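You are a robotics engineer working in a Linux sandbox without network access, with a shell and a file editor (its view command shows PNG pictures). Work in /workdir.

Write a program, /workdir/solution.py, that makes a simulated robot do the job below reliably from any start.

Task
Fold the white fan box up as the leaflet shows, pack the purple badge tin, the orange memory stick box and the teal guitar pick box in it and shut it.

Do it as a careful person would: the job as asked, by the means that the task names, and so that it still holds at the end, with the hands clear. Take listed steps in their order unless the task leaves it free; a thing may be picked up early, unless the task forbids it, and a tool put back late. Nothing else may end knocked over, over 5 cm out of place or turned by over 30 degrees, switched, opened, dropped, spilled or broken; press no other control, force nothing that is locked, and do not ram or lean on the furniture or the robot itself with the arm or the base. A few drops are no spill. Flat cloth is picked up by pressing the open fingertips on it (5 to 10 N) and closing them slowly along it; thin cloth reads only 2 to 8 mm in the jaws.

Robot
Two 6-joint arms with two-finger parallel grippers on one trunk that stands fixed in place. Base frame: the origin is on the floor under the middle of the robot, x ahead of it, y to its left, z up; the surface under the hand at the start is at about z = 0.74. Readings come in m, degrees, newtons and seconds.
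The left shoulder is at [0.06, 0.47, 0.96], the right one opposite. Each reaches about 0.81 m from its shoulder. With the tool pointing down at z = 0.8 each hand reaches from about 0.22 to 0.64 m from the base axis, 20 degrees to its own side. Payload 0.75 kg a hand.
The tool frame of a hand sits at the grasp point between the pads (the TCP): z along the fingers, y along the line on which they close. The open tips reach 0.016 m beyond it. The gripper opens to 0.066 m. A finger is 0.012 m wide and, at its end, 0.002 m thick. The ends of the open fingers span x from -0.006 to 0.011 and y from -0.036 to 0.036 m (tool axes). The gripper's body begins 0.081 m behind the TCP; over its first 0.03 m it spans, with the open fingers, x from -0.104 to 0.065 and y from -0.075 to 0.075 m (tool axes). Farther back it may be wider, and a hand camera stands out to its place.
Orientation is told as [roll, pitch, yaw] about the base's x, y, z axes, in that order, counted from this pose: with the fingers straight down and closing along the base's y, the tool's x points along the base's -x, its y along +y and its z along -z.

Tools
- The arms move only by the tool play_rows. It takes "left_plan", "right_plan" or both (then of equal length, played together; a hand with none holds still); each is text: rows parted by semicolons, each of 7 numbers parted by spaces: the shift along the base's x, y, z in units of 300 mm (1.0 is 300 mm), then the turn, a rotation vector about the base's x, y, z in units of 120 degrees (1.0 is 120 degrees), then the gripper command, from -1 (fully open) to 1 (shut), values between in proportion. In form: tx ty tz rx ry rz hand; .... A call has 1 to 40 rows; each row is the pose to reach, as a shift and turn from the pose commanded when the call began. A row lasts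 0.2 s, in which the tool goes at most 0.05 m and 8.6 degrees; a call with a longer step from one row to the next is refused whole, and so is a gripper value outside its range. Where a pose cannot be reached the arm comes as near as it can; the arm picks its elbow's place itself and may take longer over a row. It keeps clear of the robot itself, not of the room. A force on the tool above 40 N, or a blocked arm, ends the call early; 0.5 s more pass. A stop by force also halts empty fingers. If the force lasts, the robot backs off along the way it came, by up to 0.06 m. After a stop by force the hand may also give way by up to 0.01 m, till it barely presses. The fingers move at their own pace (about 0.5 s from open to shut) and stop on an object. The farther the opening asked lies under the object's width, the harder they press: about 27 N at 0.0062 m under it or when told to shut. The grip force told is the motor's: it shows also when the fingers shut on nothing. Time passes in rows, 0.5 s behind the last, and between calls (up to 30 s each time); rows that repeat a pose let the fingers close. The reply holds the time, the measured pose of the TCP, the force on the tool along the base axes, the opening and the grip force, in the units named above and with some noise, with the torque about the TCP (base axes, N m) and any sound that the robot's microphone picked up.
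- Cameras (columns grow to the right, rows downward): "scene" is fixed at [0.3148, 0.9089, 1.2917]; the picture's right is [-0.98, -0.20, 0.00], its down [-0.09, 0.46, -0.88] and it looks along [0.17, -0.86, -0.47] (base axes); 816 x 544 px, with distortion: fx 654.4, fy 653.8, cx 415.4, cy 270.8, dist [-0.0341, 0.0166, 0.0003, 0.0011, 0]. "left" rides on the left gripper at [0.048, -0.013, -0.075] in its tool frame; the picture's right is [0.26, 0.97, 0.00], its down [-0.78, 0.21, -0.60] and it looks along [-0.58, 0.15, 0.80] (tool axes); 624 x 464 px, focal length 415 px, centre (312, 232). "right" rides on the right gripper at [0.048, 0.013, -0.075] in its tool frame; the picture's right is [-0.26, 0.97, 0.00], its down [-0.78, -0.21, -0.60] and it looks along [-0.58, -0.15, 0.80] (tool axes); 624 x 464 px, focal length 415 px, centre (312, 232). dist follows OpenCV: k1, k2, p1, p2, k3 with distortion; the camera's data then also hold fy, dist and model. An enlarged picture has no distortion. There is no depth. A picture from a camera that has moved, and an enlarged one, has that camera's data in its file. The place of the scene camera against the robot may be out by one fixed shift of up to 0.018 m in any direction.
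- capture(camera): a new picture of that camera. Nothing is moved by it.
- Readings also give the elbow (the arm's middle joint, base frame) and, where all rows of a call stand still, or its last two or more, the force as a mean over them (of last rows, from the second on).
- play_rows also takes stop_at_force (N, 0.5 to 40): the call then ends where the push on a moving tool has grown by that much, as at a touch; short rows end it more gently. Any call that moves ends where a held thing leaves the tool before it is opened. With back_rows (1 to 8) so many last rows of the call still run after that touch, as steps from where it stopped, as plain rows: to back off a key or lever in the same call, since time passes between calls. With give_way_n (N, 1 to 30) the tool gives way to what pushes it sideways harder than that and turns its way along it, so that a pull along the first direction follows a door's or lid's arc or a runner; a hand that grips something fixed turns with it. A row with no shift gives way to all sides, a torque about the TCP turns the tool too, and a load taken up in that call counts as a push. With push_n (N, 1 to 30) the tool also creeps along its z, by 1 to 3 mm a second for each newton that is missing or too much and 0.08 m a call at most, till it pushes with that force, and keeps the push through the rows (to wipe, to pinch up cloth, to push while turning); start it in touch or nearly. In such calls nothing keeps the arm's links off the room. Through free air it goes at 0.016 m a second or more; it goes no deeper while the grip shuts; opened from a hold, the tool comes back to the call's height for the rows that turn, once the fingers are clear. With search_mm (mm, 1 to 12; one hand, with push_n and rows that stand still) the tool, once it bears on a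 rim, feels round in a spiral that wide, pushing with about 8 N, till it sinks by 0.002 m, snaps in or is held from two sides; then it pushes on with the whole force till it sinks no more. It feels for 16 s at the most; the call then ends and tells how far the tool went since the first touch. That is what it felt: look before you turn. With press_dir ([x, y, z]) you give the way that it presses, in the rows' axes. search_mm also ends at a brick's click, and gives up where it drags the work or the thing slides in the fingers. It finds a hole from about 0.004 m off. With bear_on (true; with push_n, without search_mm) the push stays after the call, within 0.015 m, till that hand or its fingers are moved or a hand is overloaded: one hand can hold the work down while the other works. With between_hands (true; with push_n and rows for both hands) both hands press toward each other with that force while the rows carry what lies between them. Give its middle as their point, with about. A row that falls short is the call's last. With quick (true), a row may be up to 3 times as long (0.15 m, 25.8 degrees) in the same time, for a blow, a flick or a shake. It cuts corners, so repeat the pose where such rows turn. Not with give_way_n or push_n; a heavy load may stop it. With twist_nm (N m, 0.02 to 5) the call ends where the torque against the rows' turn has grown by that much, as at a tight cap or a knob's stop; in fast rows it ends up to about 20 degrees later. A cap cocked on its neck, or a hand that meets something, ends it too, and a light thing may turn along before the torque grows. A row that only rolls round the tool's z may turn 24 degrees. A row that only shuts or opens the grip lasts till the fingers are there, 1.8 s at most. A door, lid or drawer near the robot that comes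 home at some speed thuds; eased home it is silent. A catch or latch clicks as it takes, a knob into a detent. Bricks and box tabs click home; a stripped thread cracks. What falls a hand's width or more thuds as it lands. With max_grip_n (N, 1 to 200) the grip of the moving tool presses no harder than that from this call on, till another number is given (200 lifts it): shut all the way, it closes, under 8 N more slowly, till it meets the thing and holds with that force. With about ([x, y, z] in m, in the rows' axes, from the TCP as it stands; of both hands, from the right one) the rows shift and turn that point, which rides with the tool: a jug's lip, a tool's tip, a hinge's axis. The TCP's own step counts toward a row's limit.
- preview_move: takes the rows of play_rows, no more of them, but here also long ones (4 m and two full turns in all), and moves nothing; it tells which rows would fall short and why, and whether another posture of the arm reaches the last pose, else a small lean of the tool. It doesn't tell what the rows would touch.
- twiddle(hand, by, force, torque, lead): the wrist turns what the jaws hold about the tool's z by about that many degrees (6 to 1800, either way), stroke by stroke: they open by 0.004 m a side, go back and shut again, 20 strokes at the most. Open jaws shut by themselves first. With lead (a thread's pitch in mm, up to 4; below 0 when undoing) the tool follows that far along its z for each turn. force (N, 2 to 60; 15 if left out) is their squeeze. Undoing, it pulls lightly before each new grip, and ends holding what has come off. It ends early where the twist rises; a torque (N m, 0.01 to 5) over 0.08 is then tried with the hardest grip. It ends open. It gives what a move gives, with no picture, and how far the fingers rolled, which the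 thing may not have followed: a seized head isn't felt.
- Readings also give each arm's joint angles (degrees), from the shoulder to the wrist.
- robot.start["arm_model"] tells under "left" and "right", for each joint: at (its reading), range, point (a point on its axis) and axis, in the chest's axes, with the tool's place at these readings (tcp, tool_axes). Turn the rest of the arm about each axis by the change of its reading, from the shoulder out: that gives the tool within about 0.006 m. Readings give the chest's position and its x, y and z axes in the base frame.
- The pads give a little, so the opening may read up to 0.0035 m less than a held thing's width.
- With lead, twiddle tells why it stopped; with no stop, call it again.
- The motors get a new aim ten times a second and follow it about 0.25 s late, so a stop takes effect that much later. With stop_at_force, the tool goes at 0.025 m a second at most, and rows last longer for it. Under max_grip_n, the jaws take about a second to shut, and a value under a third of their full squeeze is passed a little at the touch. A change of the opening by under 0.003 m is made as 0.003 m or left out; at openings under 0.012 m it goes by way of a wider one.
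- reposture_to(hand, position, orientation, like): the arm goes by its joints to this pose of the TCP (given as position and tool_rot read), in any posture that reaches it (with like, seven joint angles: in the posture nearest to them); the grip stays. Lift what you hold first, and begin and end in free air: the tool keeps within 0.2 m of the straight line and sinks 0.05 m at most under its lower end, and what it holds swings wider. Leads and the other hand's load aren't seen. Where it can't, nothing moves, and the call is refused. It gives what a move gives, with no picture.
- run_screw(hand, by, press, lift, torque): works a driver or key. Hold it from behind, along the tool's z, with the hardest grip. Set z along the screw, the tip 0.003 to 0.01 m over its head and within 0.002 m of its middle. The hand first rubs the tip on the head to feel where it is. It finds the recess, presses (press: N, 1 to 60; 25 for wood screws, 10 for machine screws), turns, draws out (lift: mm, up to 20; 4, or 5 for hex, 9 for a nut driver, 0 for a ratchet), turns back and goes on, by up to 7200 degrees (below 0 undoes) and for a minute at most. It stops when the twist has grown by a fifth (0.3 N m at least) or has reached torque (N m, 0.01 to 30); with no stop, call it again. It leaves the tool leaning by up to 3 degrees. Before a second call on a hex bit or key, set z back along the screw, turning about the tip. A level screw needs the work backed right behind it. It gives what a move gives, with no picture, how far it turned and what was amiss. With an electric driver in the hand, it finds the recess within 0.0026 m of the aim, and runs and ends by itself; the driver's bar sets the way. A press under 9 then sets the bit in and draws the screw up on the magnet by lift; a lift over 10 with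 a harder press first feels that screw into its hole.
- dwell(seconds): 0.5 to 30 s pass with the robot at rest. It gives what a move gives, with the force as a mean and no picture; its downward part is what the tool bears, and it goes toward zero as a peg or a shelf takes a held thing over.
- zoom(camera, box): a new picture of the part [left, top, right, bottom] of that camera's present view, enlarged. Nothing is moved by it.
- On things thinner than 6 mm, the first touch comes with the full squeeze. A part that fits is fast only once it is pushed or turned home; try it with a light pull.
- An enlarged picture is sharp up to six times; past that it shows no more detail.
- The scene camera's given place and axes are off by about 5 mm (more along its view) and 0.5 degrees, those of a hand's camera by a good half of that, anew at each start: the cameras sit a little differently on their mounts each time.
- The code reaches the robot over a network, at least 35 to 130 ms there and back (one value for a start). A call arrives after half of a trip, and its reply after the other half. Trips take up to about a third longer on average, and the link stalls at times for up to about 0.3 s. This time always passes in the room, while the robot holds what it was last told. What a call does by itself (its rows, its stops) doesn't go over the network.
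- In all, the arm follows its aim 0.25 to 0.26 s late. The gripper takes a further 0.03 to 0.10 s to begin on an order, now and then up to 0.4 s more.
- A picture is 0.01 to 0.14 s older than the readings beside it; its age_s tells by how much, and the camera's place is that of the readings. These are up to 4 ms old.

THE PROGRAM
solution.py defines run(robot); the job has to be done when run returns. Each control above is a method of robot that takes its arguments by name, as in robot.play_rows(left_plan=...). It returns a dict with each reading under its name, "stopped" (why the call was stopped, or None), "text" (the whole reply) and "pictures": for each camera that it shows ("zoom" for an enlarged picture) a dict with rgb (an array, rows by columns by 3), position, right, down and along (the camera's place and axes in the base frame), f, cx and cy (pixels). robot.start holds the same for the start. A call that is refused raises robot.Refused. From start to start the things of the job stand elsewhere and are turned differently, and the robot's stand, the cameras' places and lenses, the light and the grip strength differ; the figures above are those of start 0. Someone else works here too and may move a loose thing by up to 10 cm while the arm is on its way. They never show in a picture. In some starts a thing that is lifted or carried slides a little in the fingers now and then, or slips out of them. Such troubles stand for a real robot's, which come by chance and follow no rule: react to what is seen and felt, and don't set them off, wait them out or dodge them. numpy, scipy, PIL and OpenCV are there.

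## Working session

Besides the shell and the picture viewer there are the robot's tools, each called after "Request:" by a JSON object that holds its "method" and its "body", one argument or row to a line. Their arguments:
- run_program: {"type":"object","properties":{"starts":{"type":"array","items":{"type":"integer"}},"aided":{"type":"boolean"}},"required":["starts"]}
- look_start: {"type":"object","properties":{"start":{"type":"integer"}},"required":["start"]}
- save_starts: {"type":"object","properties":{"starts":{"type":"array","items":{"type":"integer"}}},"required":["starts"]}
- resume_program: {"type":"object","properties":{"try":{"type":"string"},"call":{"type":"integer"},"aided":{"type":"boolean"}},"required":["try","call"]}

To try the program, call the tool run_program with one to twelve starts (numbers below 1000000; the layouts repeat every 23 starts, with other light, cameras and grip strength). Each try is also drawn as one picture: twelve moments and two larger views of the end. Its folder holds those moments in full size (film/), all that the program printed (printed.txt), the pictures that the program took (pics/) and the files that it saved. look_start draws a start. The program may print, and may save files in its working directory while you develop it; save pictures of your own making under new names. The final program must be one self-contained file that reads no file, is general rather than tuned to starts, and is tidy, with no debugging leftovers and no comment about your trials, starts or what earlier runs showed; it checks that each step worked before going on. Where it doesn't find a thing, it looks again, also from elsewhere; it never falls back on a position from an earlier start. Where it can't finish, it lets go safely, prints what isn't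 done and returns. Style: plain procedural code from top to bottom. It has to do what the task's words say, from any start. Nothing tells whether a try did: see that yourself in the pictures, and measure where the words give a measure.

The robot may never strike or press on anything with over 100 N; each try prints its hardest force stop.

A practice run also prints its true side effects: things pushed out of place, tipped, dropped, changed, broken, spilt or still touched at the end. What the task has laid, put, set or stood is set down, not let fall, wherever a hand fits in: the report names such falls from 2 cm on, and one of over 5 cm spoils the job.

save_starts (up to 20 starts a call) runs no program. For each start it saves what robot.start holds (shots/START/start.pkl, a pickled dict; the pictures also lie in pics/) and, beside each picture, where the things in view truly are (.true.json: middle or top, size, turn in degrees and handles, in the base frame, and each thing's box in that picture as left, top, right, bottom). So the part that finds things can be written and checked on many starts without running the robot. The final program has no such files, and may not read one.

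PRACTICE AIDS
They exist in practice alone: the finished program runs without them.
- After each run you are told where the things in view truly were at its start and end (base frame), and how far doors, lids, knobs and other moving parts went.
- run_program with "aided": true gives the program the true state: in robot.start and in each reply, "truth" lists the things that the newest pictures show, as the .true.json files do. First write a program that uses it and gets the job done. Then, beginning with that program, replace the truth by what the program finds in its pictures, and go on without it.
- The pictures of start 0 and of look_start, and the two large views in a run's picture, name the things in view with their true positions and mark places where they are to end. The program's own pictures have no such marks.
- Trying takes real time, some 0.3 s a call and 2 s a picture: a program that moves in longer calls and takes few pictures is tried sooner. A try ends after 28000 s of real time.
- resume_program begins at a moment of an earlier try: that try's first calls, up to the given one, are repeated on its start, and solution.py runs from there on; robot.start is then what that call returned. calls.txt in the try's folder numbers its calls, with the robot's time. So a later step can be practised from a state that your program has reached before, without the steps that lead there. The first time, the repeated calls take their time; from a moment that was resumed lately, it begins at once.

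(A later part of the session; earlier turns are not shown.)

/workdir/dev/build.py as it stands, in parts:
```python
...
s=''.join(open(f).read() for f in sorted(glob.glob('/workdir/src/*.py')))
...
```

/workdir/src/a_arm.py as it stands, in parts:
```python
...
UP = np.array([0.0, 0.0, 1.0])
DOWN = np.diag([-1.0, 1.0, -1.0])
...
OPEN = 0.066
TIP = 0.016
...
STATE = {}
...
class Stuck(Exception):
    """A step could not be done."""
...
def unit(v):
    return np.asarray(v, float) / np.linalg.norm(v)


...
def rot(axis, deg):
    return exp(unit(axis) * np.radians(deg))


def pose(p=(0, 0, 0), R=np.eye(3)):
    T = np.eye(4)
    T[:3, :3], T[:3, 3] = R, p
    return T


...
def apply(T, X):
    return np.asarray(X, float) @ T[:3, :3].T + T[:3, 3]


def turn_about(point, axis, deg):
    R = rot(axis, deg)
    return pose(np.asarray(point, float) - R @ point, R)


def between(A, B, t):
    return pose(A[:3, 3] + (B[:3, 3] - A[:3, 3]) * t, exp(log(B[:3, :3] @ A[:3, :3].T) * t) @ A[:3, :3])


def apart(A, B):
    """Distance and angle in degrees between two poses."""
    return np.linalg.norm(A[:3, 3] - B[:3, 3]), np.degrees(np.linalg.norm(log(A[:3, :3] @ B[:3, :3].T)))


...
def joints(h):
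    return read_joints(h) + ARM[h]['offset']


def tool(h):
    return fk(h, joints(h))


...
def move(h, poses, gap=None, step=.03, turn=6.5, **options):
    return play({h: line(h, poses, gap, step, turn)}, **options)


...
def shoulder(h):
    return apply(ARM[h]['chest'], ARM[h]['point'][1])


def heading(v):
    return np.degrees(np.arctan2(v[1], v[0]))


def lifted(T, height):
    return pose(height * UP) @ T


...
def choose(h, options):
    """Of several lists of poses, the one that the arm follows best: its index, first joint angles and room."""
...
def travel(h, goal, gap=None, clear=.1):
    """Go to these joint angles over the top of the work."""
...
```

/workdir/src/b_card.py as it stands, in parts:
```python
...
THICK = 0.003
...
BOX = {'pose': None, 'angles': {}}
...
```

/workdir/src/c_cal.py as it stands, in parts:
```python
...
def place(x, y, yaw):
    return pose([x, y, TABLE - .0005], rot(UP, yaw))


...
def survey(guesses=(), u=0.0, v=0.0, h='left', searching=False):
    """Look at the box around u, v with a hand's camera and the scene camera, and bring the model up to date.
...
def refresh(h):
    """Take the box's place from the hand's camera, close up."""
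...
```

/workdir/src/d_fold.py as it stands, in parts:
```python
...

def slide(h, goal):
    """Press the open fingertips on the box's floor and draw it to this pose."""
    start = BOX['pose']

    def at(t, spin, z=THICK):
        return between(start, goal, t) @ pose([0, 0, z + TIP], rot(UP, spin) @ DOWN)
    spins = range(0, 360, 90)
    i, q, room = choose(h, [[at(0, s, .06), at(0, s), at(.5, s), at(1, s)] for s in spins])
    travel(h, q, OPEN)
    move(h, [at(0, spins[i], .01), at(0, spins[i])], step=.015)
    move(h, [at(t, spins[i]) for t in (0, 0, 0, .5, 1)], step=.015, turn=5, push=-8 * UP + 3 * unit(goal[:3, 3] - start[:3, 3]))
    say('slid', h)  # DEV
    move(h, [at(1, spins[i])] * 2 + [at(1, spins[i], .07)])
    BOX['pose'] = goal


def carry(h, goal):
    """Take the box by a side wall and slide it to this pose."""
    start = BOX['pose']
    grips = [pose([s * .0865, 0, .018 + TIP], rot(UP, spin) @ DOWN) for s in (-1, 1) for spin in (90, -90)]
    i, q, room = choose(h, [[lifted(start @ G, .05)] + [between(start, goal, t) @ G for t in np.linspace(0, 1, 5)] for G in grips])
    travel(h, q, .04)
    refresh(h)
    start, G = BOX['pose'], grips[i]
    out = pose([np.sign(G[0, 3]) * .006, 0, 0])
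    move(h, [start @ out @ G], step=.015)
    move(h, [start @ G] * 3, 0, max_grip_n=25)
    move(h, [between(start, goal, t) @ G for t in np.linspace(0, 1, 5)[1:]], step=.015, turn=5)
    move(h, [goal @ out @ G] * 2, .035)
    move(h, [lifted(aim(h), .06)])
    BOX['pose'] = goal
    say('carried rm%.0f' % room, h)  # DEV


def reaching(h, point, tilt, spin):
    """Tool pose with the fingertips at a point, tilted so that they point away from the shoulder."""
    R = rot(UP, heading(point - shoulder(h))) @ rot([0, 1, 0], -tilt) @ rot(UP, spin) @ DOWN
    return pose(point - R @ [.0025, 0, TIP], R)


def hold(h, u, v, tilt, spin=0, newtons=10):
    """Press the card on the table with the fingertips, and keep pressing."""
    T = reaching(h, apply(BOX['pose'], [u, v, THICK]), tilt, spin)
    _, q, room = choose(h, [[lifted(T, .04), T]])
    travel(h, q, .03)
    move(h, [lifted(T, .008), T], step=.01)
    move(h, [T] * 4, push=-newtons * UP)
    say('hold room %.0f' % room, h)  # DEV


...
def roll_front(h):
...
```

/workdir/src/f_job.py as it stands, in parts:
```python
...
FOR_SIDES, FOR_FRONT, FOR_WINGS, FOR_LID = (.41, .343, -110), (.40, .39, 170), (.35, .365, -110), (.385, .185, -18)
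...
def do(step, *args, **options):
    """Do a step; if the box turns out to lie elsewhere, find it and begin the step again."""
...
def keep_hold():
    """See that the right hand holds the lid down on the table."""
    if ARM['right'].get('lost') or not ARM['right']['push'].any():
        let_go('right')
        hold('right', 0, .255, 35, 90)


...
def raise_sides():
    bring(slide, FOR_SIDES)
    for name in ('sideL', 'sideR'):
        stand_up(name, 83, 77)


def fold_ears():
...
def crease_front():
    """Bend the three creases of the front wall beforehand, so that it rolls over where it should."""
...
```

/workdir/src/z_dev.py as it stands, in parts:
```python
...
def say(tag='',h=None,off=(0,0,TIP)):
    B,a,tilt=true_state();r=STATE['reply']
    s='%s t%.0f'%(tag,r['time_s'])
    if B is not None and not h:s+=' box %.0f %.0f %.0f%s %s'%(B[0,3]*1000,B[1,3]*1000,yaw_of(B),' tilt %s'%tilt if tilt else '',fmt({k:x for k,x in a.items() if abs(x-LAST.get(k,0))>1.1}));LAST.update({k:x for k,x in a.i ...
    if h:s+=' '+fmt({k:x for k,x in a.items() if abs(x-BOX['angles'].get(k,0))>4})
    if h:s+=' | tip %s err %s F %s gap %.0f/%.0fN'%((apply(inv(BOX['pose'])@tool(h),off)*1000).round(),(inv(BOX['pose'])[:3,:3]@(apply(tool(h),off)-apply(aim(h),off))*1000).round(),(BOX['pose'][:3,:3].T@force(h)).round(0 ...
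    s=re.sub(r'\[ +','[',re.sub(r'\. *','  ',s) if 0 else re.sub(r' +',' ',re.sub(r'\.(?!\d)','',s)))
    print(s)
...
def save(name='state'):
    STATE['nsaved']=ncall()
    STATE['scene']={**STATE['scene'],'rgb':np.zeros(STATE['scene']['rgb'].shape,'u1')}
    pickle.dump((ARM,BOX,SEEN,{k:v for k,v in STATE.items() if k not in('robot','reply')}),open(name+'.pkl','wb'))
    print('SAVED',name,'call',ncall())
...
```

```bash
cd /workdir && cat src/f_job.py src/z_dev.py dev/m1.py dev/build.py dev/lib.py
```

```text
# ---------------------------------------------------------------- the job

FOR_SIDES, FOR_FRONT, FOR_WINGS, FOR_LID = (.41, .343, -110), (.40, .39, 170), (.35, .365, -110), (.385, .185, -18)


def angle(*names):
    return sum(BOX['angles'][name] for name in names)


def do(step, *args, **options):
    """Do a step; if the box turns out to lie elsewhere, find it and begin the step again."""
    for _ in range(3):
        try:
            return step(*args, **options)
        except Moved:
            print('MOVED')  # DEV
            survey()
    raise Stuck('the box keeps moving')


def bring(step, station):
    """Slide or carry the box to where the next folds are made."""
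    goal = place(*station)
    for _ in range(6):
        distance, turn = apart(BOX['pose'], goal)
        if distance < .014 and turn < 5:
            return
        do(step, 'left', between(BOX['pose'], goal, min(1, 100 / max(turn, 1))))
        survey(searching=step is slide)
        say('brought')  # DEV
    raise Stuck('the box does not move')


def keep_hold():
    """See that the right hand holds the lid down on the table."""
    if ARM['right'].get('lost') or not ARM['right']['push'].any():
        let_go('right')
        hold('right', 0, .255, 35, 90)


def stand_up(name, enough, least, along=0.0):
    """Pinch a side wall or a wing again and again, until it stays upright."""
    u = EDGES[name][1] / 2000
    for _ in range(9):
        before = angle(name)
        if before > enough:
            break
        do(pinch, 'left', name, 165 if along == 0 else 170, along, 42 if before > 50 and along == 0 else 38)
        survey([(name, before - 5, min(before + 55, 105))], u, along)
    if angle(name) < least:
        raise Stuck('a side wall or a wing does not stay up')


def raise_sides():
    bring(slide, FOR_SIDES)
    for name in ('sideL', 'sideR'):
        stand_up(name, 83, 77)


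def fold_ears():
    bring(carry, FOR_FRONT)
    calibrate('right', (.1, .24), 7)
    survey([(name, -25, 15) for name in PANELS if 'ear' in name])
    for name in ('back_earL', 'back_earR', 'front_earL', 'front_earR'):
        for _ in range(3):
            if angle(name) > 74:
                break
            keep_hold()
            do(fold_ear, 'left', name, 165)
            survey([(name, angle(name) - 5, 100)], *np.sign(PANELS[name][3][0]) * .04)
        if angle(name) < 68:
            raise Stuck('an ear does not stay in')


def crease_front():
    """Bend the three creases of the front wall beforehand, so that it rolls over where it should."""
    for _ in range(6):
        if angle('top', 'inner') > 52:
            break
        keep_hold()
        do(pinch, 'left', 'inner', 106, most=40)
        survey([('inner', angle('inner') - 5, 70)], v=-.1)
        BOX['angles'].update(top=.22 * angle('top', 'inner'), inner=.78 * angle('top', 'inner'))
    for _ in range(2):
        keep_hold()
        do(bend_strip, 'left')
        survey([('top', angle('top') - 5, 60)], v=-.1)
    for _ in range(5):
        if angle('front') > 33:
            break
        keep_hold()
        do(pinch, 'left', 'front', 76)
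        survey([('front', angle('front') - 5, 60)], v=-.08)
import pickle,re
np.set_printoptions(precision=2,suppress=True,linewidth=200)
VIEWS=[];LOG=[];LAST={}
def save_log():pickle.dump((LOG,ARM),open('log.pkl','wb'))
NAMES={'left side':'sideL','right side':'sideR','left front ear':'front_earL','right front ear':'front_earR','left back ear':'back_earL','right back ear':'back_earR','front wall':'front','wall top':'top','inner wall':'inner','back wall':'back','lid':'lid','left lid wing':'wingL','right lid wing':'wingR'}
SHORT={'sideL':'sL','sideR':'sR','front_earL':'feL','front_earR':'feR','back_earL':'beL','back_earR':'beR','front':'F','top':'T','inner':'I','back':'B','lid':'Lid','wingL':'wL','wingR':'wR','tuck':'tk'}
def true_state(tr=None):
    tr=tr or STATE['reply'].get('truth') or [];B=None;a={};tilt=0
    for t in tr:
        if t['name']=='white fan box':B=pose(t['centre'][:2]+[t['centre'][2]-.0015],rot(UP,t['yaw']));tilt=t['tilt']
        elif 'now' in t and t['name'].startswith('white fan box'):a[NAMES.get(t['name'][14:],'tuck')]=t['now']
    return B,a,tilt
def fmt(a):return ' '.join('%s=%.0f'%(SHORT[k],a[k]) for k in SHORT if k in a)
def yaw_of(B):return np.degrees(np.arctan2(B[1,0],B[0,0]))
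def say(tag='',h=None,off=(0,0,TIP)):
    B,a,tilt=true_state();r=STATE['reply']
    s='%s t%.0f'%(tag,r['time_s'])
    if B is not None and not h:s+=' box %.0f %.0f %.0f%s %s'%(B[0,3]*1000,B[1,3]*1000,yaw_of(B),' tilt %s'%tilt if tilt else '',fmt({k:x for k,x in a.items() if abs(x-LAST.get(k,0))>1.1}));LAST.update({k:x for k,x in a.items() if abs(x-LAST.get(k,0))>1.1})
    if h:s+=' '+fmt({k:x for k,x in a.items() if abs(x-BOX['angles'].get(k,0))>4})
    if h:s+=' | tip %s err %s F %s gap %.0f/%.0fN'%((apply(inv(BOX['pose'])@tool(h),off)*1000).round(),(inv(BOX['pose'])[:3,:3]@(apply(tool(h),off)-apply(aim(h),off))*1000).round(),(BOX['pose'][:3,:3].T@force(h)).round(0),opening(h)*1000,r[h+'_grip_force'])
    s=re.sub(r'\[ +','[',re.sub(r'\. *','  ',s) if 0 else re.sub(r' +',' ',re.sub(r'\.(?!\d)','',s)))
    print(s)
def ncall():return STATE['robot']._n-1+STATE.get('n0',0)
def save(name='state'):
    STATE['nsaved']=ncall()
    STATE['scene']={**STATE['scene'],'rgb':np.zeros(STATE['scene']['rgb'].shape,'u1')}
    pickle.dump((ARM,BOX,SEEN,{k:v for k,v in STATE.items() if k not in('robot','reply')}),open(name+'.pkl','wb'))
    print('SAVED',name,'call',ncall())
def save_views():
    pickle.dump(([({k:v for k,v in w.items() if k!='channels'}|{'hidden':w['hidden'].astype('u1')},a,b,t) for w,a,b,t in VIEWS],ARM,SEEN,BOX),open('views.pkl','wb'))
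def load(robot,blob):
    import base64,zlib
    a,b,s,st=pickle.loads(zlib.decompress(base64.b64decode(blob)))
    for h in HANDS:ARM[h].update(a[h])
    for h in HANDS:ARM[h].setdefault('push',np.zeros(3))
    BOX.update(b);SEEN.update(s);STATE.update(st);STATE.update(robot=robot,reply=robot.start,n0=st.get('nsaved',38))
def overlay(view,name=None):
    C=inv(BOX['pose'])@view_pose(view);im=view['rgb'][...,::-1].copy();im[view['hidden']>0]//=2
    sm,n,kind=visible_edges(view,C,BOX['angles'],SAMPLES);px,_=project(view,C,model_points(sm,BOX['angles']))
    for p,k in zip(px,kind):cv2.circle(im,tuple((p*16).astype(int)),18,(0,0,255) if k else (255,255,0),-1,cv2.LINE_AA,4)
    if name:cv2.imwrite('o_%03d_%s.png'%(ncall(),name),im)
    return im
def snap(r=.2,v=0):return look_from_afar(apply(BOX['pose'],[0,v,.04]),r)
def compare(tag,names=()):
    B,a,tilt=true_state();s=tag+' '+fmt({k:BOX['angles'][k] for k in names})
    if B is not None:
        e=inv(B)@BOX['pose'];s+=' |pe %.0f %.0f %.1f'%(e[0,3]*1000,e[1,3]*1000,yaw_of(e))
        bad={k:x for k,x in a.items() if abs(x-BOX['angles'][k])>2.5}
        if bad:s+=' TRUE '+' '.join('%s=%.0f(%.0f)'%(SHORT[k],x,BOX['angles'][k]) for k,x in bad.items())
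    print(s)
def run(robot):
    if BLOB:load(robot,BLOB)
    else:set_up(robot)
    try:main(robot)
    finally:save();save_views()

def body_gap(ql,qr,gl=.03,gr=.03):
    from scipy.spatial import cKDTree
    def cloud(h,q,g):
        out=[];rng=np.random.default_rng(0)
        for b in arm_bodies(h,q,g):
            i=rng.integers(0,len(b),(600,3));w=rng.dirichlet([.4]*3,600);out.append(np.vstack([b,(b[i]*w[...,None]).sum(1)]))
        return np.vstack(out)
    return cKDTree(cloud('left',ql,gl)).query(cloud('right',qr,gr))[0].min()

def rewind(n,hs=('left',)):
    STATE['n0']=n
    for h in hs:ARM[h].update(q=joints(h),sent=read_pose(h),lost=True,push=np.zeros(3),gap=opening(h))
def main(robot):
    for h in HANDS:resync(h)
    for h in HANDS:park(h)
    find_blank();say('found');compare('')
    calibrate('left',(-.08,.12));park('left');calibrate_scene();compare('');save('s0')
    raise_sides();say('sides');save('s1')
    fold_ears();say('ears');save('s2')
    crease_front();say('front');save('s3')
    keep_hold();roll_front('left');say('rolled')
import sys,glob,base64,zlib
# build.py experiment.py [state.pkl]
s=''.join(open(f).read() for f in sorted(glob.glob('/workdir/src/*.py')))
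if len(sys.argv)>2:s+='\nBLOB=%r\n'%base64.b64encode(zlib.compress(open(glob.glob(sys.argv[2])[0],'rb').read()))
else:s+='\nBLOB=None\n'
s+=open(sys.argv[1]).read()
compile(s,'solution.py','exec');open('/workdir/solution.py','w').write(s)
import glob,sys,json
exec(''.join(open(f).read() for f in sorted(glob.glob('/workdir/src/*.py'))))
def load_views(run):
    v,a,s,b=pickle.load(open(glob.glob('/workdir/runs/%s_*/views.pkl'%run)[0] if '/' not in run else run,'rb'))
    for h in HANDS:ARM[h].update(a[h])
    SEEN.update(s);BOX.update(b)
    for w in v:w[0]['hidden']=w[0]['hidden'].astype('f4')
    return v
```

```bash
cd /workdir && cat runs/065_start0/printed.txt | cut -c1-220 | tail -60; ls runs/065_start0; cat runs/065_start0/calls.txt | sed -n 20,45p | cut -c1-160
```

```text
blank None 0.8435763585003252 0.8536585365853658
found t6 box 459 238 -75 
  |pe 14 2 0.7
left 0.82 [ 0.    0.13 -0.06 -2.21 -1.07 -1.76] [0.01 0.13 0.15 0.06 0.08 0.31] [ 0.55 -2.36  1.14  1.2   1.18  0.88]
scene 0.86 [ -7.39   5.75  -5.7  -10.45   0.39  -9.81]
  |pe -4 8 0.6
SAVED s0 call 24
slid t67 | tip [-109 -30 3] err [2 -3 -0] F [8 5 7] gap 66/0N
  sv 0.88 0.88 []  |pe -5 6 1.0
brought t70 box 415 320 -89 
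slid t78 | tip [-14 -14 3] err [4 -4 -0] F [6 4 9] gap 65/0N
  sv 0.88 0.87 []  |pe -5 6 0.6
brought t82 box 409 331 -91 
slid t89 | tip [-10 -5 3] err [-3 -1 0] F [4 6 6] gap 66/0N
  sv 0.87 0.87 []  |pe -5 5 0.6
brought t92 box 401 338 -93 
slid t99 | tip [-1 5 3] err [-0 2 0] F [0 -10 19] gap 66/0N
  sv 0.87 0.87 []  |pe -5 5 1.1
brought t103 box 407 338 -96 
slid t110 | tip [-1 -6 3] err [-1 -3 0] F [1 6 8] gap 66/0N
  sv 0.87 0.87 []  |pe -5 5 0.9
brought t113 box 407 338 -96 
slid t120 | tip [-1 -5 3] err [-1 -2 0] F [0 4 9] gap 66/0N
  sv 0.87 0.87 []  |pe -5 5 0.4
brought t123 box 405 338 -96 
SAVED state call 66
Traceback (most recent call last):
  File "solution.py", line 1431, in run
    try:main(robot)
        ~~~~^^^^^^^
  File "solution.py", line 1453, in main
    raise_sides();say('sides');save('s1')
    ~~~~~~~~~~~^^
  File "solution.py", line 1339, in raise_sides
    bring(slide, FOR_SIDES)
    ~~~~~^^^^^^^^^^^^^^^^^^
  File "solution.py", line 1315, in bring
    raise Stuck('the box does not move')
<run_path>.Stuck: the box does not move
calls.txt
film
film.png
pics
printed.txt
s0.pkl
solution.py
state.pkl
views.pkl
20 48.1 s capture
21 51.8 s play_rows
22 51.9 s capture
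23 59.4 s play_rows
24 59.5 s zoom
25 62.8 s play_rows
26 64.4 s play_rows
27 67.2 s play_rows
28 68.8 s play_rows
29 70.5 s play_rows
30 70.6 s capture
31 70.7 s zoom
32 74.2 s play_rows
33 75.9 s play_rows
34 78.3 s play_rows
35 79.9 s play_rows
36 81.5 s play_rows
37 81.6 s capture
38 81.8 s zoom
39 85.1 s play_rows
40 86.8 s play_rows
41 88.8 s play_rows
42 90.5 s play_rows
43 92.1 s play_rows
44 92.2 s capture
45 92.3 s zoom
```

View /workdir/start0/pics/000_scene.png

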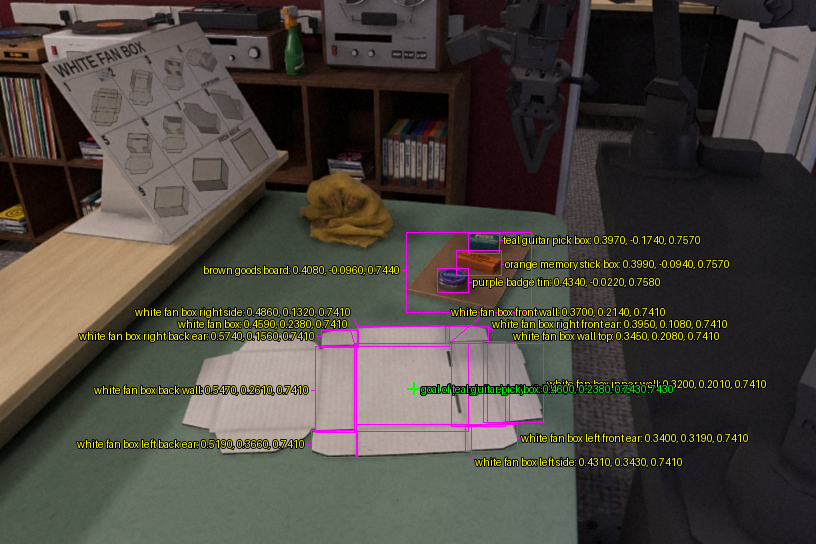

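```bash
cd /workdir && python3 - <<'E'
import re
p='src/d_fold.py';s=open(p).read()
old=s[s.index('def slide(h, goal):'):s.index('def carry(h, goal):')]
new='''def slide(h, goal):
    """Press the open fingertips on the blank and draw it to this pose. Beside a corner of the floor it turns most easily."""
    start = BOX['pose']

    def at(t, spin, z=THICK):
        return between(start, goal, t) @ pose([-.08, .069, z + TIP], rot(UP, spin) @ DOWN) @ pose([-.0025, 0, 0])
    spins = (0, 180)
    i, q, room = choose(h, [[at(0, s, .06)] + [at(t, s) for t in np.linspace(0, 1, 5)] for s in spins])
    travel(h, q, OPEN)
    refresh(h)
    start = BOX['pose']
    move(h, [at(0, spins[i], .01), at(0, spins[i])], step=.015)
    move(h, [at(t, spins[i]) for t in np.r_[0, 0, np.linspace(0, 1, 5)]], step=.015, turn=5,
         push=-8 * UP + 3 * unit(at(1, 0)[:3, 3] - at(0, 0)[:3, 3]))
    say('slid', h)  # DEV
    move(h, [at(1, spins[i])] * 2 + [at(1, spins[i], .07)])
    BOX['pose'] = goal


'''
open(p,'w').write(s.replace(old,new))
E
cat > dev/m2.py <<'E'
def main(robot):
    raise_sides();say('sides');save('s1')
    fold_ears();say('ears');save('s2')
    crease_front();say('front');save('s3')
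    keep_hold();roll_front('left');say('rolled')
E
python3 dev/build.py dev/m2.py 'runs/065_*/s0.pkl'
```

```text
(no output)
```

Request:
{"method": "resume_program", "body": {
  "try": "runs/065_start0",
  "call": 24,
  "aided": true
}}

```text
start 0: the program crashed; ended at 130 s after 48 calls; force stops 0; side effects: none; picture: runs/066_start0/film.png
truly, at the start (base frame, m): white fan box middle [0.459, 0.238, 0.741], turned -75.0 degrees; purple badge tin middle [0.434, -0.022, 0.758], turned -180.0 degrees; white fan box inside top [0.46, 0.238, 0.743], turned -75.0 degrees; orange memory stick box middle [0.399, -0.094, 0.757], turned 161.0 degrees; teal guitar pick box middle [0.397, -0.174, 0.757], turned 177.0 degrees; brown goods board middle [0.408, -0.096, 0.744], turned 168.0 degrees; white fan box inner wall middle [0.32, 0.201, 0.741], turned to 0.0 degrees (shut 90.0, open 0.0); white fan box wall top middle [0.345, 0.208, 0.741], turned to -0.0 degrees (shut 90.0, open 0.0); white fan box right front ear middle [0.395, 0.108, 0.741], turned to -0.0 degrees (shut 90.0, open 0.0); white fan box front wall middle [0.37, 0.214, 0.741], turned to -0.0 degrees (shut 90.0, open 0.0); white fan box right side middle [0.486, 0.132, 0.741], turned to 0.0 degrees (shut 90.0, open 0.0); white fan box left front ear middle [0.34, 0.319, 0.741], turned to -0.0 degrees (shut 90.0, open 0.0); white fan box left side middle [0.431, 0.343, 0.741], turned to 0.0 degrees (shut 90.0, open 0.0); white fan box right back ear middle [0.574, 0.156, 0.741], turned to 0.0 degrees (shut 90.0, open 0.0); white fan box back wall middle [0.547, 0.261, 0.741], turned to -0.0 degrees (shut 90.0, open 0.0); white fan box left back ear middle [0.519, 0.366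, 0.741], turned to 0.0 degrees (shut 90.0, open 0.0)
truly, at the end (base frame, m): white fan box middle [0.416, 0.322, 0.742], turned -102.0 degrees; purple badge tin middle [0.434, -0.022, 0.758], turned -180.0 degrees; white fan box inside top [0.418, 0.322, 0.743], turned -102.0 degrees; orange memory stick box middle [0.399, -0.094, 0.757], turned 161.0 degrees; teal guitar pick box middle [0.397, -0.174, 0.757], turned 177.0 degrees; white fan box right side middle [0.395, 0.215, 0.742], turned to 0.0 degrees (shut 90.0, open 0.0); white fan box right front ear middle [0.302, 0.234, 0.742], turned to 0.0 degrees (shut 90.0, open 0.0); white fan box front wall middle [0.326, 0.34, 0.742], turned to 0.0 degrees (shut 90.0, open 0.0); white fan box wall top middle [0.301, 0.346, 0.741], turned to 0.0 degrees (shut 90.0, open 0.0); white fan box inner wall middle [0.276, 0.351, 0.742], turned to 0.0 degrees (shut 90.0, open 0.0); white fan box right back ear middle [0.484, 0.197, 0.742], turned to 0.0 degrees (shut 90.0, open 0.0); white fan box back wall middle [0.506, 0.304, 0.742], turned to -0.0 degrees (shut 90.0, open 0.0); white fan box left side middle [0.438, 0.429, 0.742], turned to 0.0 degrees (shut 90.0, open 0.0); white fan box left front ear middle [0.346, 0.448, 0.742], turned to 0.0 degrees (shut 90.0, open 0.0); white fan box left back ear middle [0.527, 0.411, 0.742], turned to 0.1 degrees (shut 90.0, open 0.0); white fan box right lid wing middle [0.574, 0.189, 0.742], turned to 0.0 degrees (shut 90.0, open 0.0)
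truly, parts that move: white fan box inner wall turns from 90 (shut) to 0 (open) degrees: 0 at the start, 0 to 0 on the way, 0 at the end; white fan box wall top turns from 90 (shut) to 0 (open) degrees: -0 at the start, -0 to -0 on the way, 0 at the end; white fan box right front ear turns from 90 (shut) to 0 (open) degrees: -0 at the start, -0 to -0 on the way, 0 at the end; white fan box front wall turns from 90 (shut) to 0 (open) degrees: -0 at the start, -0 to -0 on the way, 0 at the end; white fan box right side turns from 90 (shut) to 0 (open) degrees: 0 at the start, 0 to 0 on the way, 0 at the end; white fan box left front ear turns from 90 (shut) to 0 (open) degrees: -0 at the start, -0 to -0 on the way, 0 at the end; white fan box left side turns from 90 (shut) to 0 (open) degrees: 0 at the start, 0 to 0 on the way, 0 at the end; white fan box right back ear turns from 90 (shut) to 0 (open) degrees: 0 at the start, 0 to 0 on the way, 0 at the end
r0.98/1 slid t68 | tip [-134 73 3] err [3 -3 -0] F [6 4 8] gap 66/0N
  sv 0.85 0.86 []  |pe -6 6 0.3
brought t72 box 430 299 -89 
r0.98/1 slid t81 | tip [-94 69 3] err [-4 0 -0] F [3 9 5] gap 66/0N
  sv 0.87 0.87 []  |pe -6 6 0.7
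brought t84 box 417 319 -98 
r0.96/0 slid t92 | tip [-89 68 3] err [-7 -1 0] F [-4 7 7] gap 66/0N
  sv 0.87 0.87 []  |pe -6 5 0.3
brought t96 box 417 319 -99 
r0.98/1 slid t103 | tip [-90 68 3] err [-6 0 0] F [0 8 6] gap 66/0N
  sv 0.86 0.86 []  |pe -7 5 0.5
brought t107 box 416 320 -100 
r0.97/0 slid t115 | tip [-88 67 3] err [-4 -1 -0] F [0 10 6] gap 66/0N
  sv 0.87 0.87 []  |pe -6 6 0.7
brought t119 box 414 322 -101 
r0.97/0 slid t126 | tip [-87 68 3] err [-4 -0 0] F [1 8 6] gap 66/0N
  sv 0.87 0.87 []  |pe -7 6 1.3
brought t130 box 416 322 -102 
SAVED state call 72
Traceback (most recent call last):
  File "solution.py", line 1434, in run
    try:main(robot)
        ~~~~^^^^^^^
  File "solution.py", line 1452, in main
    raise_sides();say('sides');save('s1')
    ~~~~~~~~~~~^^
  File "solution.py", line 1342, in raise_sides
    bring(slide, FOR_SIDES)
    ~~~~~^^^^^^^^^^^^^^^^^^
  File "solution.py", line 1318, in bring
    raise Stuck('the box does not move')
<run_path>.Stuck: the box does not move
```

```bash
cd /workdir && python3 - <<'E'
p='src/d_fold.py';s=open(p).read()
old=s[s.index('def slide(h, goal):'):s.index('def carry(h, goal):')]
new='''def reaching(h, point, tilt=None, spin=0):
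    """Tool pose with the fingertips at a point, tilted so that they point away from the shoulder; by default as far as needed."""
    out = point - shoulder(h)
    tilt = np.interp(np.hypot(*out[:2]), (.52, .62, .7), (0, 18, 40)) if tilt is None else tilt
    R = rot(UP, heading(out)) @ rot([0, 1, 0], -tilt) @ rot(UP, spin) @ DOWN
    return pose(point - R @ [.0025, 0, TIP], R)


def stroke(h, points, newtons):
    """Set the shut fingertips down and draw them through these points, pressing. points() tells them as the box lies."""
    _, q, _ = choose(h, [[reaching(h, p) for p in [points()[0] + .06 * UP] + points()]])
    travel(h, q, 0)
    refresh(h)
    way = [reaching(h, p) for p in points()]
    move(h, [lifted(way[0], .012), lifted(way[0], .003)], step=.015)
    move(h, way[:1] * 3, push=-newtons * UP)
    move(h, way + way[-1:], step=.012, push=-newtons * UP + .4 * newtons * unit(way[-1][:3, 3] - way[-2][:3, 3]))
    say('stroke', h)  # DEV
    move(h, way[-1:] * 2 + [lifted(way[-1], .07)])


def drag(h, spot):
    """Draw the flat blank along under a fingertip until the middle of its floor is at this spot."""
    stroke(h, lambda: list(np.linspace(BOX['pose'][:3, 3], spot, 4) + THICK * UP), 7)
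    BOX['pose'] = pose(spot, BOX['pose'][:3, :3])


def nudge(h, turn):
    """Turn the flat blank by pushing the edge of a wing round the point that it pivots on."""
    def turned(angle):
        return BOX['pose'] @ turn_about([0, -.06, 0], UP, angle)
    edge = [np.sign(turn) * .122, .19, 0]
    stroke(h, lambda: [apply(turned(a), edge) for a in np.linspace(-4 * np.sign(turn), turn, 8)], 4)
    BOX['pose'] = turned(turn)


'''
s=s.replace(old,new)
i=s.rindex('def reaching(h, point, tilt, spin):');j=s.index('def hold(h')
s=s[:i]+s[j:]
open(p,'w').write(s)
p='src/f_job.py';s=open(p).read()
old=s[s.index('def bring(step'):s.index('def keep_hold')]
new='''def lay_out():
    """Bring the flat blank to where its sides are folded. While it is turned, the wing that is pushed stays well on the table."""
    x, y, yaw = FOR_SIDES
    for _ in range(14):
        turn = (yaw - heading(BOX['pose'][:, 0]) + 180) % 360 - 180
        wing = BOX['pose'][:3, :3] @ [np.sign(turn) * .135, .18, 0]
        spot = place(max(x, .36 - wing[0]), y, 0)[:3, 3]
        off = np.linalg.norm(spot - BOX['pose'][:3, 3])
        if off > (.012 if abs(turn) < 4 else .045):
            do(drag, 'left', spot)
        elif abs(turn) >= 4:
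            do(nudge, 'left', np.clip(turn, -42, 42))
        else:
            return
        survey()
        say('brought')  # DEV
    raise Stuck('the flat box does not move')


def bring(station):
    """Carry the box to where the next folds are made."""
    goal = place(*station)
    for _ in range(6):
        distance, turn = apart(BOX['pose'], goal)
        if distance < .014 and turn < 5:
            return
        do(carry, 'left', between(BOX['pose'], goal, min(1, 100 / max(turn, 1))))
        survey()
        say('brought')  # DEV
    raise Stuck('the box does not move')


'''
s=s.replace(old,new).replace('bring(slide, FOR_SIDES)','lay_out()').replace('bring(carry, FOR_FRONT)','bring(FOR_FRONT)')
open(p,'w').write(s)
E
python3 dev/build.py dev/m2.py 'runs/065_*/s0.pkl'
```

```text
(no output)
```

Request:
{"method": "resume_program", "body": {
  "try": "runs/065_start0",
  "call": 24,
  "aided": true
}}

```text
start 0: the program ran to its end; ended at 761 s after 473 calls; force stops 19, the hardest at 44 N; side effects: fan box flap is still touched; picture: runs/067_start0/film.png
truly, at the start (base frame, m): white fan box middle [0.459, 0.238, 0.741], turned -75.0 degrees; purple badge tin middle [0.434, -0.022, 0.758], turned -180.0 degrees; white fan box inside top [0.46, 0.238, 0.743], turned -75.0 degrees; orange memory stick box middle [0.399, -0.094, 0.757], turned 161.0 degrees; teal guitar pick box middle [0.397, -0.174, 0.757], turned 177.0 degrees; brown goods board middle [0.408, -0.096, 0.744], turned 168.0 degrees; white fan box inner wall middle [0.32, 0.201, 0.741], turned to 0.0 degrees (shut 90.0, open 0.0); white fan box wall top middle [0.345, 0.208, 0.741], turned to -0.0 degrees (shut 90.0, open 0.0); white fan box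 right front ear middle [0.395, 0.108, 0.741], turned to -0.0 degrees (shut 90.0, open 0.0); white fan box front wall middle [0.37, 0.214, 0.741], turned to -0.0 degrees (shut 90.0, open 0.0); white fan box right side middle [0.486, 0.132, 0.741], turned to 0.0 degrees (shut 90.0, open 0.0); white fan box left front ear middle [0.34, 0.319, 0.741], turned to -0.0 degrees (shut 90.0, open 0.0); white fan box left side middle [0.431, 0.343, 0.741], turned to 0.0 degrees (shut 90.0, open 0.0); white fan box right back ear middle [0.574, 0.156, 0.741], turned to 0.0 degrees (shut 90.0, open 0.0); white fan box back wall middle [0.547, 0.261, 0.741], turned to -0.0 degrees (shut 90.0, open 0.0); white fan box left back ear middle [0.519, 0.366, 0.741], turned to 0.0 degrees (shut 90.0, open 0.0)
truly, at the end (base frame, m): white fan box middle [0.391, 0.391, 0.742], turned 170.0 degrees; purple badge tin middle [0.434, -0.022, 0.758], turned -180.0 degrees; white fan box inside top [0.391, 0.389, 0.743], turned 170.0 degrees; orange memory stick box middle [0.399, -0.094, 0.757], turned 161.0 degrees; teal guitar pick box middle [0.397, -0.174, 0.757], turned 177.0 degrees; white fan box lid flap middle [0.348, 0.134, 0.741], turned to 0.0 degrees (shut 90.0, open 0.0); white fan box inner wall middle [0.404, 0.467, 0.793], turned to 68.5 degrees (shut 90.0, open 0.0); white fan box wall top middle [0.408, 0.486, 0.781], turned to 33.6 degrees (shut 90.0, open 0.0); white fan box lid middle [0.361, 0.215, 0.742], turned to -0.1 degrees (shut 90.0, open 0.0); white fan box front wall middle [0.405, 0.472, 0.759], turned to 52.2 degrees (shut 90.0, open 0.0); white fan box left front ear middle [0.462, 0.448, 0.766], turned to 84.4 degrees (shut 90.0, open 0.0); white fan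 box right front ear middle [0.344, 0.468, 0.766], turned to 83.8 degrees (shut 90.0, open 0.0); white fan box right lid wing middle [0.264, 0.229, 0.742], turned to 0.0 degrees (shut 90.0, open 0.0); white fan box left lid wing middle [0.458, 0.195, 0.742], turned to 0.0 degrees (shut 90.0, open 0.0); white fan box left side middle [0.478, 0.376, 0.764], turned to 86.3 degrees (shut 90.0, open 0.0); white fan box right side middle [0.304, 0.405, 0.764], turned to 84.9 degrees (shut 90.0, open 0.0)
truly, parts that move: white fan box inner wall turns from 90 (shut) to 0 (open) degrees: 0 at the start, 0 to 120.9 on the way, 68.5 at the end; white fan box wall top turns from 90 (shut) to 0 (open) degrees: -0 at the start, -0 to 63.3 on the way, 33.6 at the end; white fan box right front ear turns from 90 (shut) to 0 (open) degrees: -0 at the start, -30.8 to 157.8 on the way, 83.8 at the end; white fan box front wall turns from 90 (shut) to 0 (open) degrees: -0 at the start, -0.1 to 90.6 on the way, 52.2 at the end; white fan box right side turns from 90 (shut) to 0 (open) degrees: 0 at the start, 0 to 150.2 on the way, 84.9 at the end; white fan box left front ear turns from 90 (shut) to 0 (open) degrees: -0 at the start, -31.9 to 153.3 on the way, 84.4 at the end; white fan box left side turns from 90 (shut) to 0 (open) degrees: 0 at the start, 0 to 150.3 on the way, 86.3 at the end; white fan box right back ear turns from 90 (shut) to 0 (open) degrees: 0 at the start, -31.1 to 156.2 on the way, 83.1 at the end
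2(0)
brought t443 box 393 384 169 
right 0.67 [-1.1   0.14 -0.13  2.34  0.29 -0.4 ] [0.19 0.18 0.26 0.1  0.13 0.33] [ 0.46 -0.42 -0.99 -0.69 -0.9  -0.72]
  sv 0.81 0.77 [40. 20.  7. 13.] feL=-12 feR=-12 beL=-12 beR=-13 |pe -4 -6 1.2
hold room 5 t484 | tip [2 250 12] err [-1 -4 9] F [0 2 22] gap 28/0N
r0.75/5   sv 0.73 0.74 [33.] beL=83 |pe -4 -4 1.0
r0.77/1   sv 0.67 0.68 [35.] beR=85 |pe -5 -4 0.7
r0.58/0   sv 0.75 0.70 [25.] feL=83 |pe -4 -4 0.8
r0.58/2   sv 0.63 0.63 [27.] feR=84 |pe -5 -5 1.1
ears t574 box 391 391 170 feR=84 beL=83 beR=83
SAVED s2 call 371
r0.73/0 r0.73/0 I 0>59 rm25 an14 (57/8) t586 T=18 I=35 | tip [-1 -108 3] err [2 -2 1] F [9 -4 32] gap 52/8N
  sv 0.71 0.66 [49.] I=33 |pe -5 -5 1.2
r0.53/1 r0.46/1 I 34>106 rm23 an32 (65/8) t604 T=12 I=51 | tip [-1 -97 3] err [1 -16 6] F [11 -11 34] gap 57/8N
  sv 0.69 0.65 [43.] I=23 |pe -3 -5 1.0
r0.72/2 r0.62/1 I 31>106 rm25 an26 (60/8) t620 T=15 I=93 | tip [1 -99 3] err [4 -2 -0] F [9 -4 26] gap 29/0N
  sv 0.69 0.60 [6.] I=36 |pe -2 -4 1.0 TRUE I=47(36)
r0.40/5 r0.43/1 I 44>106 rm25 an28 (48/1) t637 T=20 I=106 | tip [1 -92 3] err [3 3 -1] F [11 -2 26] gap 28/0N
  sv 0.67 0.61 [12.] I=54 |pe -5 -4 1.5
r0.55/2 r0.63/0 strip rm25 t657 T=52 I=91 | tip [0 -115 4] err [3 -4 1] F [11 -9 33] gap 5/27N
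  sv 0.69 0.63 [34.] T=28 |pe -4 -5 1.4 TRUE I=55(50) T=23(28)
r0.80/2 r0.67/0 strip rm25 t677 T=63 I=81 | tip [-1 -116 4] err [2 -5 0] F [9 -8 33] gap 5/27N
  sv 0.68 0.63 [53.] T=36 |pe -4 -5 1.5 TRUE I=55(50) T=31(36)
r0.69/2 r0.79/1 F 5>52 rm25 an9 (58/8) t694 F=43 T=53 I=57 | tip [-0 -64 4] err [2 -3 -0] F [9 -3 34] gap 53/8N
  sv 0.62 0.58 [61.] F=14 |pe -4 -6 1.2 TRUE I=55(51) T=31(36)
r0.58/1 r0.84/1 F 19>68 rm25 an14 (60/8) t712 F=61 T=46 I=55 | tip [0 -58 4] err [3 -2 0] F [11 -5 28] gap 52/8N
  sv 0.59 0.62 [100.] F=29 |pe -4 -6 1.0 TRUE I=55(50) T=31(35)
r0.86/1 r0.87/1 F 33>76 rm25 an12 (52/2) t730 feL=90 feR=90 F=88 T=31 I=55 | tip [1 -52 4] err [3 8 -1] F [13 1 28] gap 39/0N
  sv 0.55 0.70 [107.] F=44 |pe -3 -6 1.0 TRUE I=55(51) T=31(36)
front t737 box 392 390 170 F=44 T=31 I=55
SAVED s3 call 483
r0.77/1 roll rm25 t749 sL=86 feL=90 feR=90 F=89 T=54 I=104 | tip [-4 -51 20] err [-2 -2 2] F [-2 -3 12] gap 23/4N
shut t752 sL=88 sR=88 feL=90 feR=90 F=91 T=58 I=121 | tip [-4 -63 20] err [-1 -1 1] F [-2 -1 1] gap 9/27N
twist 23 t758 sL=88 sR=88 feL=90 feR=90 F=91 T=62 I=117 | tip [-4 -63 15] err [-1 -5 -2] F [0 -4 13] gap 17/26N
rolled t761 box 391 391 170 feL=84 F=52 T=34 I=68
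SAVED state call 497
```

```bash
cd /workdir && head -n -32 runs/067_start0/printed.txt | cut -c1-170
```

```text
r0.97/1 stroke t69 | tip [-110 -26 3] err [-0 -2 0] F [7 4 7] gap 0/20N
  sv 0.94 0.94 []  |pe -4 7 1.4
brought t72 box 407 329 -79 
r1.00/1 ENDED stopped in row 5 (left hand): the force on the tool passed its limit a
stroke t80 | tip [-139 184 0] err [0 0 0] F [0 9 4] gap 0/0N
ENDED stopped in row 4 (left hand): the force on the tool passed its limit a
LOST 0.02
  sv 0.83 0.83 []  |pe -4 7 0.5
brought t88 box 408 321 -82 
r1.00/2 ENDED stopped in row 6 (left hand): the force on the tool passed its limit a
stroke t98 | tip [-137 187 -1] err [0 0 0] F [0 3 3] gap 0/0N
ENDED stopped in row 5 (left hand): the force on the tool passed its limit a
LOST 0.02
  sv 0.84 0.83 []  |pe -5 6 0.7
brought t106 box 410 313 -86 
r1.00/1 ENDED stopped in row 5 (left hand): the force on the tool passed its limit a
stroke t116 | tip [-139 184 -0] err [0 0 0] F [0 3 1] gap 0/0N
ENDED stopped in row 4 (left hand): the force on the tool passed its limit a
LOST 0.02
  sv 0.84 0.83 []  |pe -5 7 1.2
brought t124 box 410 312 -87 
r1.00/1 ENDED stopped in row 6 (left hand): the force on the tool passed its limit a
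stroke t133 | tip [-137 186 -0] err [0 0 0] F [-0 -5 1] gap 0/0N
ENDED stopped in row 5 (left hand): the force on the tool passed its limit a
LOST 0.03
  sv 0.82 0.82 []  |pe -5 6 0.7
brought t141 box 412 304 -91 
r1.00/0 ENDED stopped in row 6 (left hand): the force on the tool passed its limit a
stroke t151 | tip [-139 186 0] err [0 0 0] F [1 5 4] gap 0/0N
ENDED stopped in row 4 (left hand): the force on the tool passed its limit a
LOST 0.05
  sv 0.83 0.82 []  |pe -5 6 1.3
brought t159 box 413 300 -94 
r0.95/2 ENDED stopped in row 5 (left hand): the force on the tool passed its limit a
stroke t168 | tip [-139 182 0] err [0 0 0] F [-1 5 4] gap 0/0N
ENDED stopped in row 4 (left hand): the force on the tool passed its limit a
LOST 0.05
  sv 0.82 0.82 []  |pe -5 6 1.3
brought t176 box 413 300 -94 
r0.95/0 ENDED stopped in row 6 (left hand): the force on the tool passed its limit a
stroke t186 | tip [-138 184 0] err [0 0 0] F [0 2 5] gap 0/0N
ENDED stopped in row 5 (left hand): the force on the tool passed its limit a
LOST 0.05
  sv 0.81 0.81 []  |pe -5 6 0.4
brought t194 box 414 293 -97 
r1.00/1 stroke t203 | tip [-41 -14 3] err [3 -1 -0] F [6 6 7] gap 0/21N
  sv 0.89 0.89 []  |pe -6 4 0.3
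brought t206 box 407 332 -98 
r1.00/1 ENDED stopped in row 6 (left hand): the force on the tool passed its limit a
stroke t214 | tip [-138 185 0] err [0 0 0] F [1 5 2] gap 0/1N
ENDED stopped in row 4 (left hand): the force on the tool passed its limit a
LOST 0.06
  sv 0.82 0.81 []  |pe -6 5 0.3
brought t222 box 407 332 -98 
r1.00/0 ENDED stopped in row 6 (left hand): the force on the tool passed its limit a
stroke t232 | tip [-134 185 0] err [0 0 0] F [-4 -10 19] gap 0/0N
  sv 0.86 0.85 []  |pe -7 4 0.6
brought t238 box 403 312 -108 
r1.00/0 stroke t246 | tip [-23 -6 3] err [2 -2 0] F [3 5 6] gap 0/21N
  sv 0.86 0.86 []  |pe -7 4 1.2
brought t249 box 403 334 -109 
r0.95/1 r0.95/0 sL -0>55 rm25 an13 (57/8) t260 sL=51 | tip [-76 -1 4] err [-2 -3 0] F [-4 -11 31] gap 52/8N
ENDED stopped in row 2 (left hand): the force on the tool passed its limit a
  sv 0.84 0.78 [98.] sL=21 |pe -7 4 1.3
r0.94/0 r0.86/0 sL 21>77 rm25 an16 (56/2) t278 sL=77 | tip [-71 -0 4] err [0 -3 1] F [-4 -10 27] gap 45/7N
  sv 0.79 0.82 [106.] sL=37 |pe -7 4 0.6
r0.65/0 r0.51/0 sL 37>125 rm25 an19 (53/3) t295 sL=137 feL=-5 beL=-5 | tip [-63 2 4] err [4 -1 1] F [-2 -9 30] gap 17/8N
  sv 0.82 0.78 [113.] sL=72 |pe -6 4 0.5
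r0.86/1 r0.75/1 sL 72>165 rm25 an42 (48/0) t313 sL=148 feL=-25 beL=-25 | tip [-56 3 9] err [-12 0 6] F [-10 -10 35] gap 13/13N
  sv 0.88 0.70 [55.] sL=82 |pe -6 3 0.5 TRUE feL=-10(0) beL=-11(0)
r0.72/2 r0.55/1 sL 82>165 rm25 an42 (46/0) t332 sL=150 feL=-32 beL=-32 | tip [-55 2 8] err [-10 -0 5] F [-9 -7 31] gap 13/12N
  sv 0.87 0.70 [51.] sL=85 |pe -6 3 1.1 TRUE feL=-12(0) beL=-12(0)
r0.98/2 r0.90/0 sR 0>51 rm25 an12 (56/8) t349 sR=50 beL=-12 | tip [74 0 4] err [-1 -2 0] F [1 -15 33] gap 51/8N
  sv 0.71 0.78 [171.] sR=22 |pe -6 4 1.1 TRUE feL=-12(0) beL=-12(0)
r0.90/1 r0.86/0 sR 22>77 rm25 an19 (60/8) t366 sR=77 feL=-12 beL=-12 | tip [68 1 4] err [-1 -2 0] F [2 -10 26] gap 46/8N
  sv 0.70 0.72 [121.] sR=37 |pe -6 4 0.9 TRUE feL=-12(0) beL=-12(0)
r0.85/0 r0.98/0 sR 37>126 rm25 an21 (55/6) t383 sR=138 feL=-12 feR=-5 beL=-12 beR=-5 | tip [62 -0 4] err [-3 -2 1] F [-1 -11 30] gap 16/7N
  sv 0.64 0.74 [107.] sR=72 |pe -6 3 1.0 TRUE feL=-12(0) beL=-12(0)
r0.97/1 r1.00/0 ENDED stopped in row 13 (left hand): the force on the tool passed its limit 
sR 72>165 rm25 an42 (50/0) t401 sR=134 feL=-12 beL=-12 | tip [51 0 7] err [0 0 0] F [0 -1 2] gap 24/0N
  sv 0.70 0.72 [84.] sR=77 |pe -6 4 0.9 TRUE feR=-5(0) feL=-12(0) beR=-5(0) beL=-12(0)
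r0.80/1 r0.91/0 sR 77>165 rm25 an42 (48/0) t421 sR=150 feL=-12 feR=-31 beL=-12 beR=-31 | tip [54 1 8] err [10 -2 5] F [8 -13 33] gap 14/12N
  sv 0.71 0.65 [43.] sR=84 |pe -7 4 0.9 TRUE feR=-13(0) feL=-12(0) beR=-13(0) beL=-12(0)
sides t428 box 415 332 -109 sL=86 sR=84 feL=-12 feR=-13 beL=-12 beR=-13
SAVED s1 call 298
r0.71/1 carried rm25 t441 feL=-12 feR=-13 beL=-12 beR=-13 | tip [-92 -1 76] err [0 -1 -2] F [-1 1 -4] gap 35/0N
  sv 0.58 0.59 []  |pe -4 -6 1.2 TRUE feR=-13(0) feL=-12(0) beR=-13(0) beL=-12(0)
brought t443 box 393 384 169 
right 0.67 [-1.1   0.14 -0.13  2.34  0.29 -0.4 ] [0.19 0.18 0.26 0.1  0.13 0.33] [ 0.46 -0.42 -0.99 -0.69 -0.9  -0.72]
  sv 0.81 0.77 [40. 20.  7. 13.] feL=-12 feR=-12 beL=-12 beR=-13 |pe -4 -6 1.2
```

View /workdir/runs/067_start0/film.png

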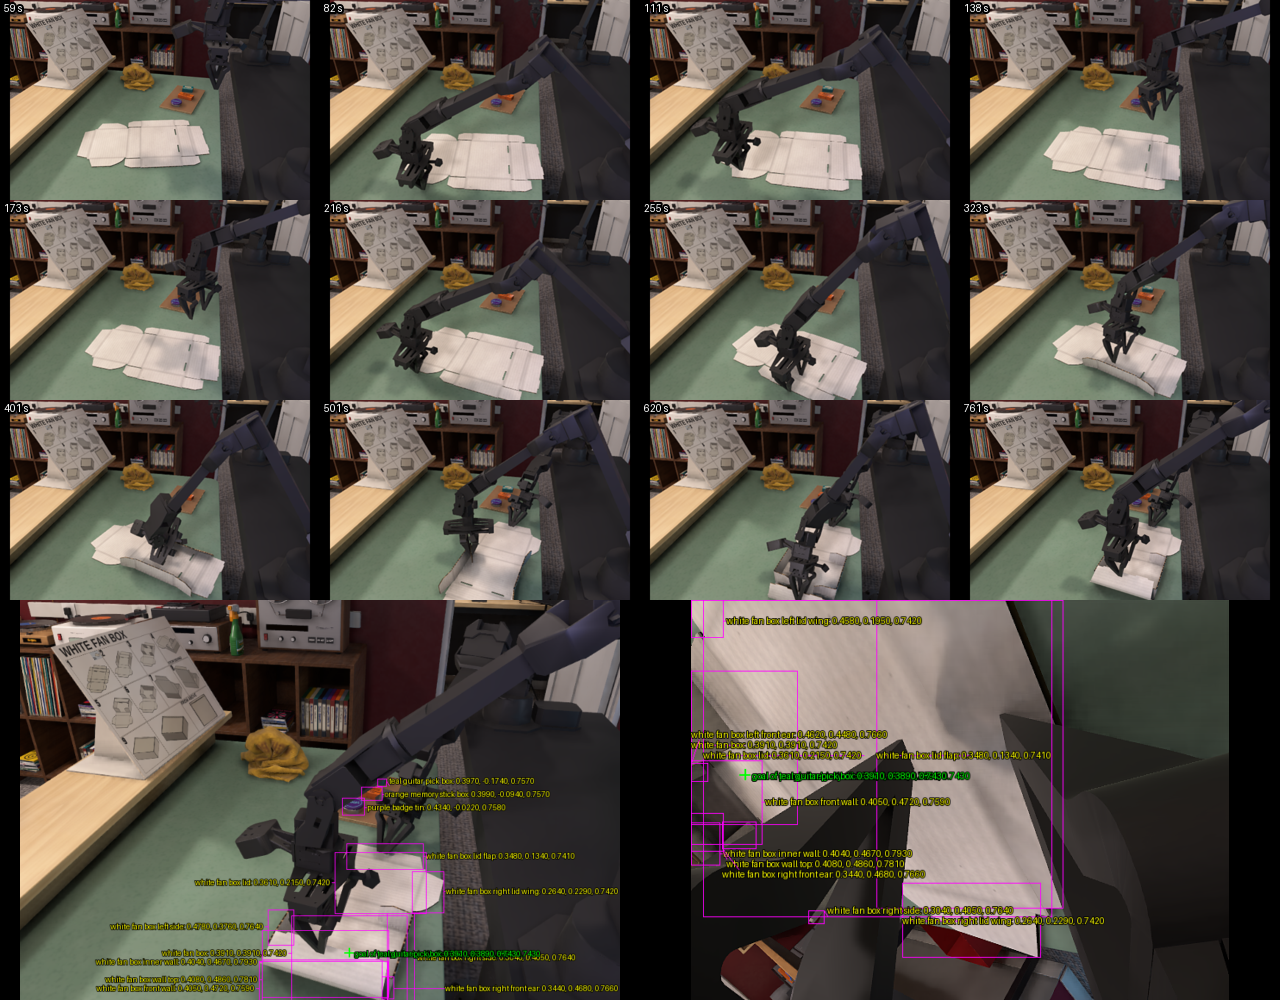

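```bash
cd /workdir && cat > dev/m2.py <<'E'
def main(robot):
    STATE['verb']=600
    drag('left',place(*FOR_SIDES)[:3,3]);survey()
    global send
    old=send
    def send(plans,**k):
        r=old(plans,**k);print(len(plans['left']),joints('left').round(),STATE['reply']['left_ft_force'],STATE['reply']['left_wrist_torque'],tool('left')[:3,3]*1000);return r
    nudge('left',-30)
    print(STATE['reply']['text'])
E
python3 dev/build.py dev/m2.py 'runs/065_*/s0.pkl'
```

```text
(no output)
```

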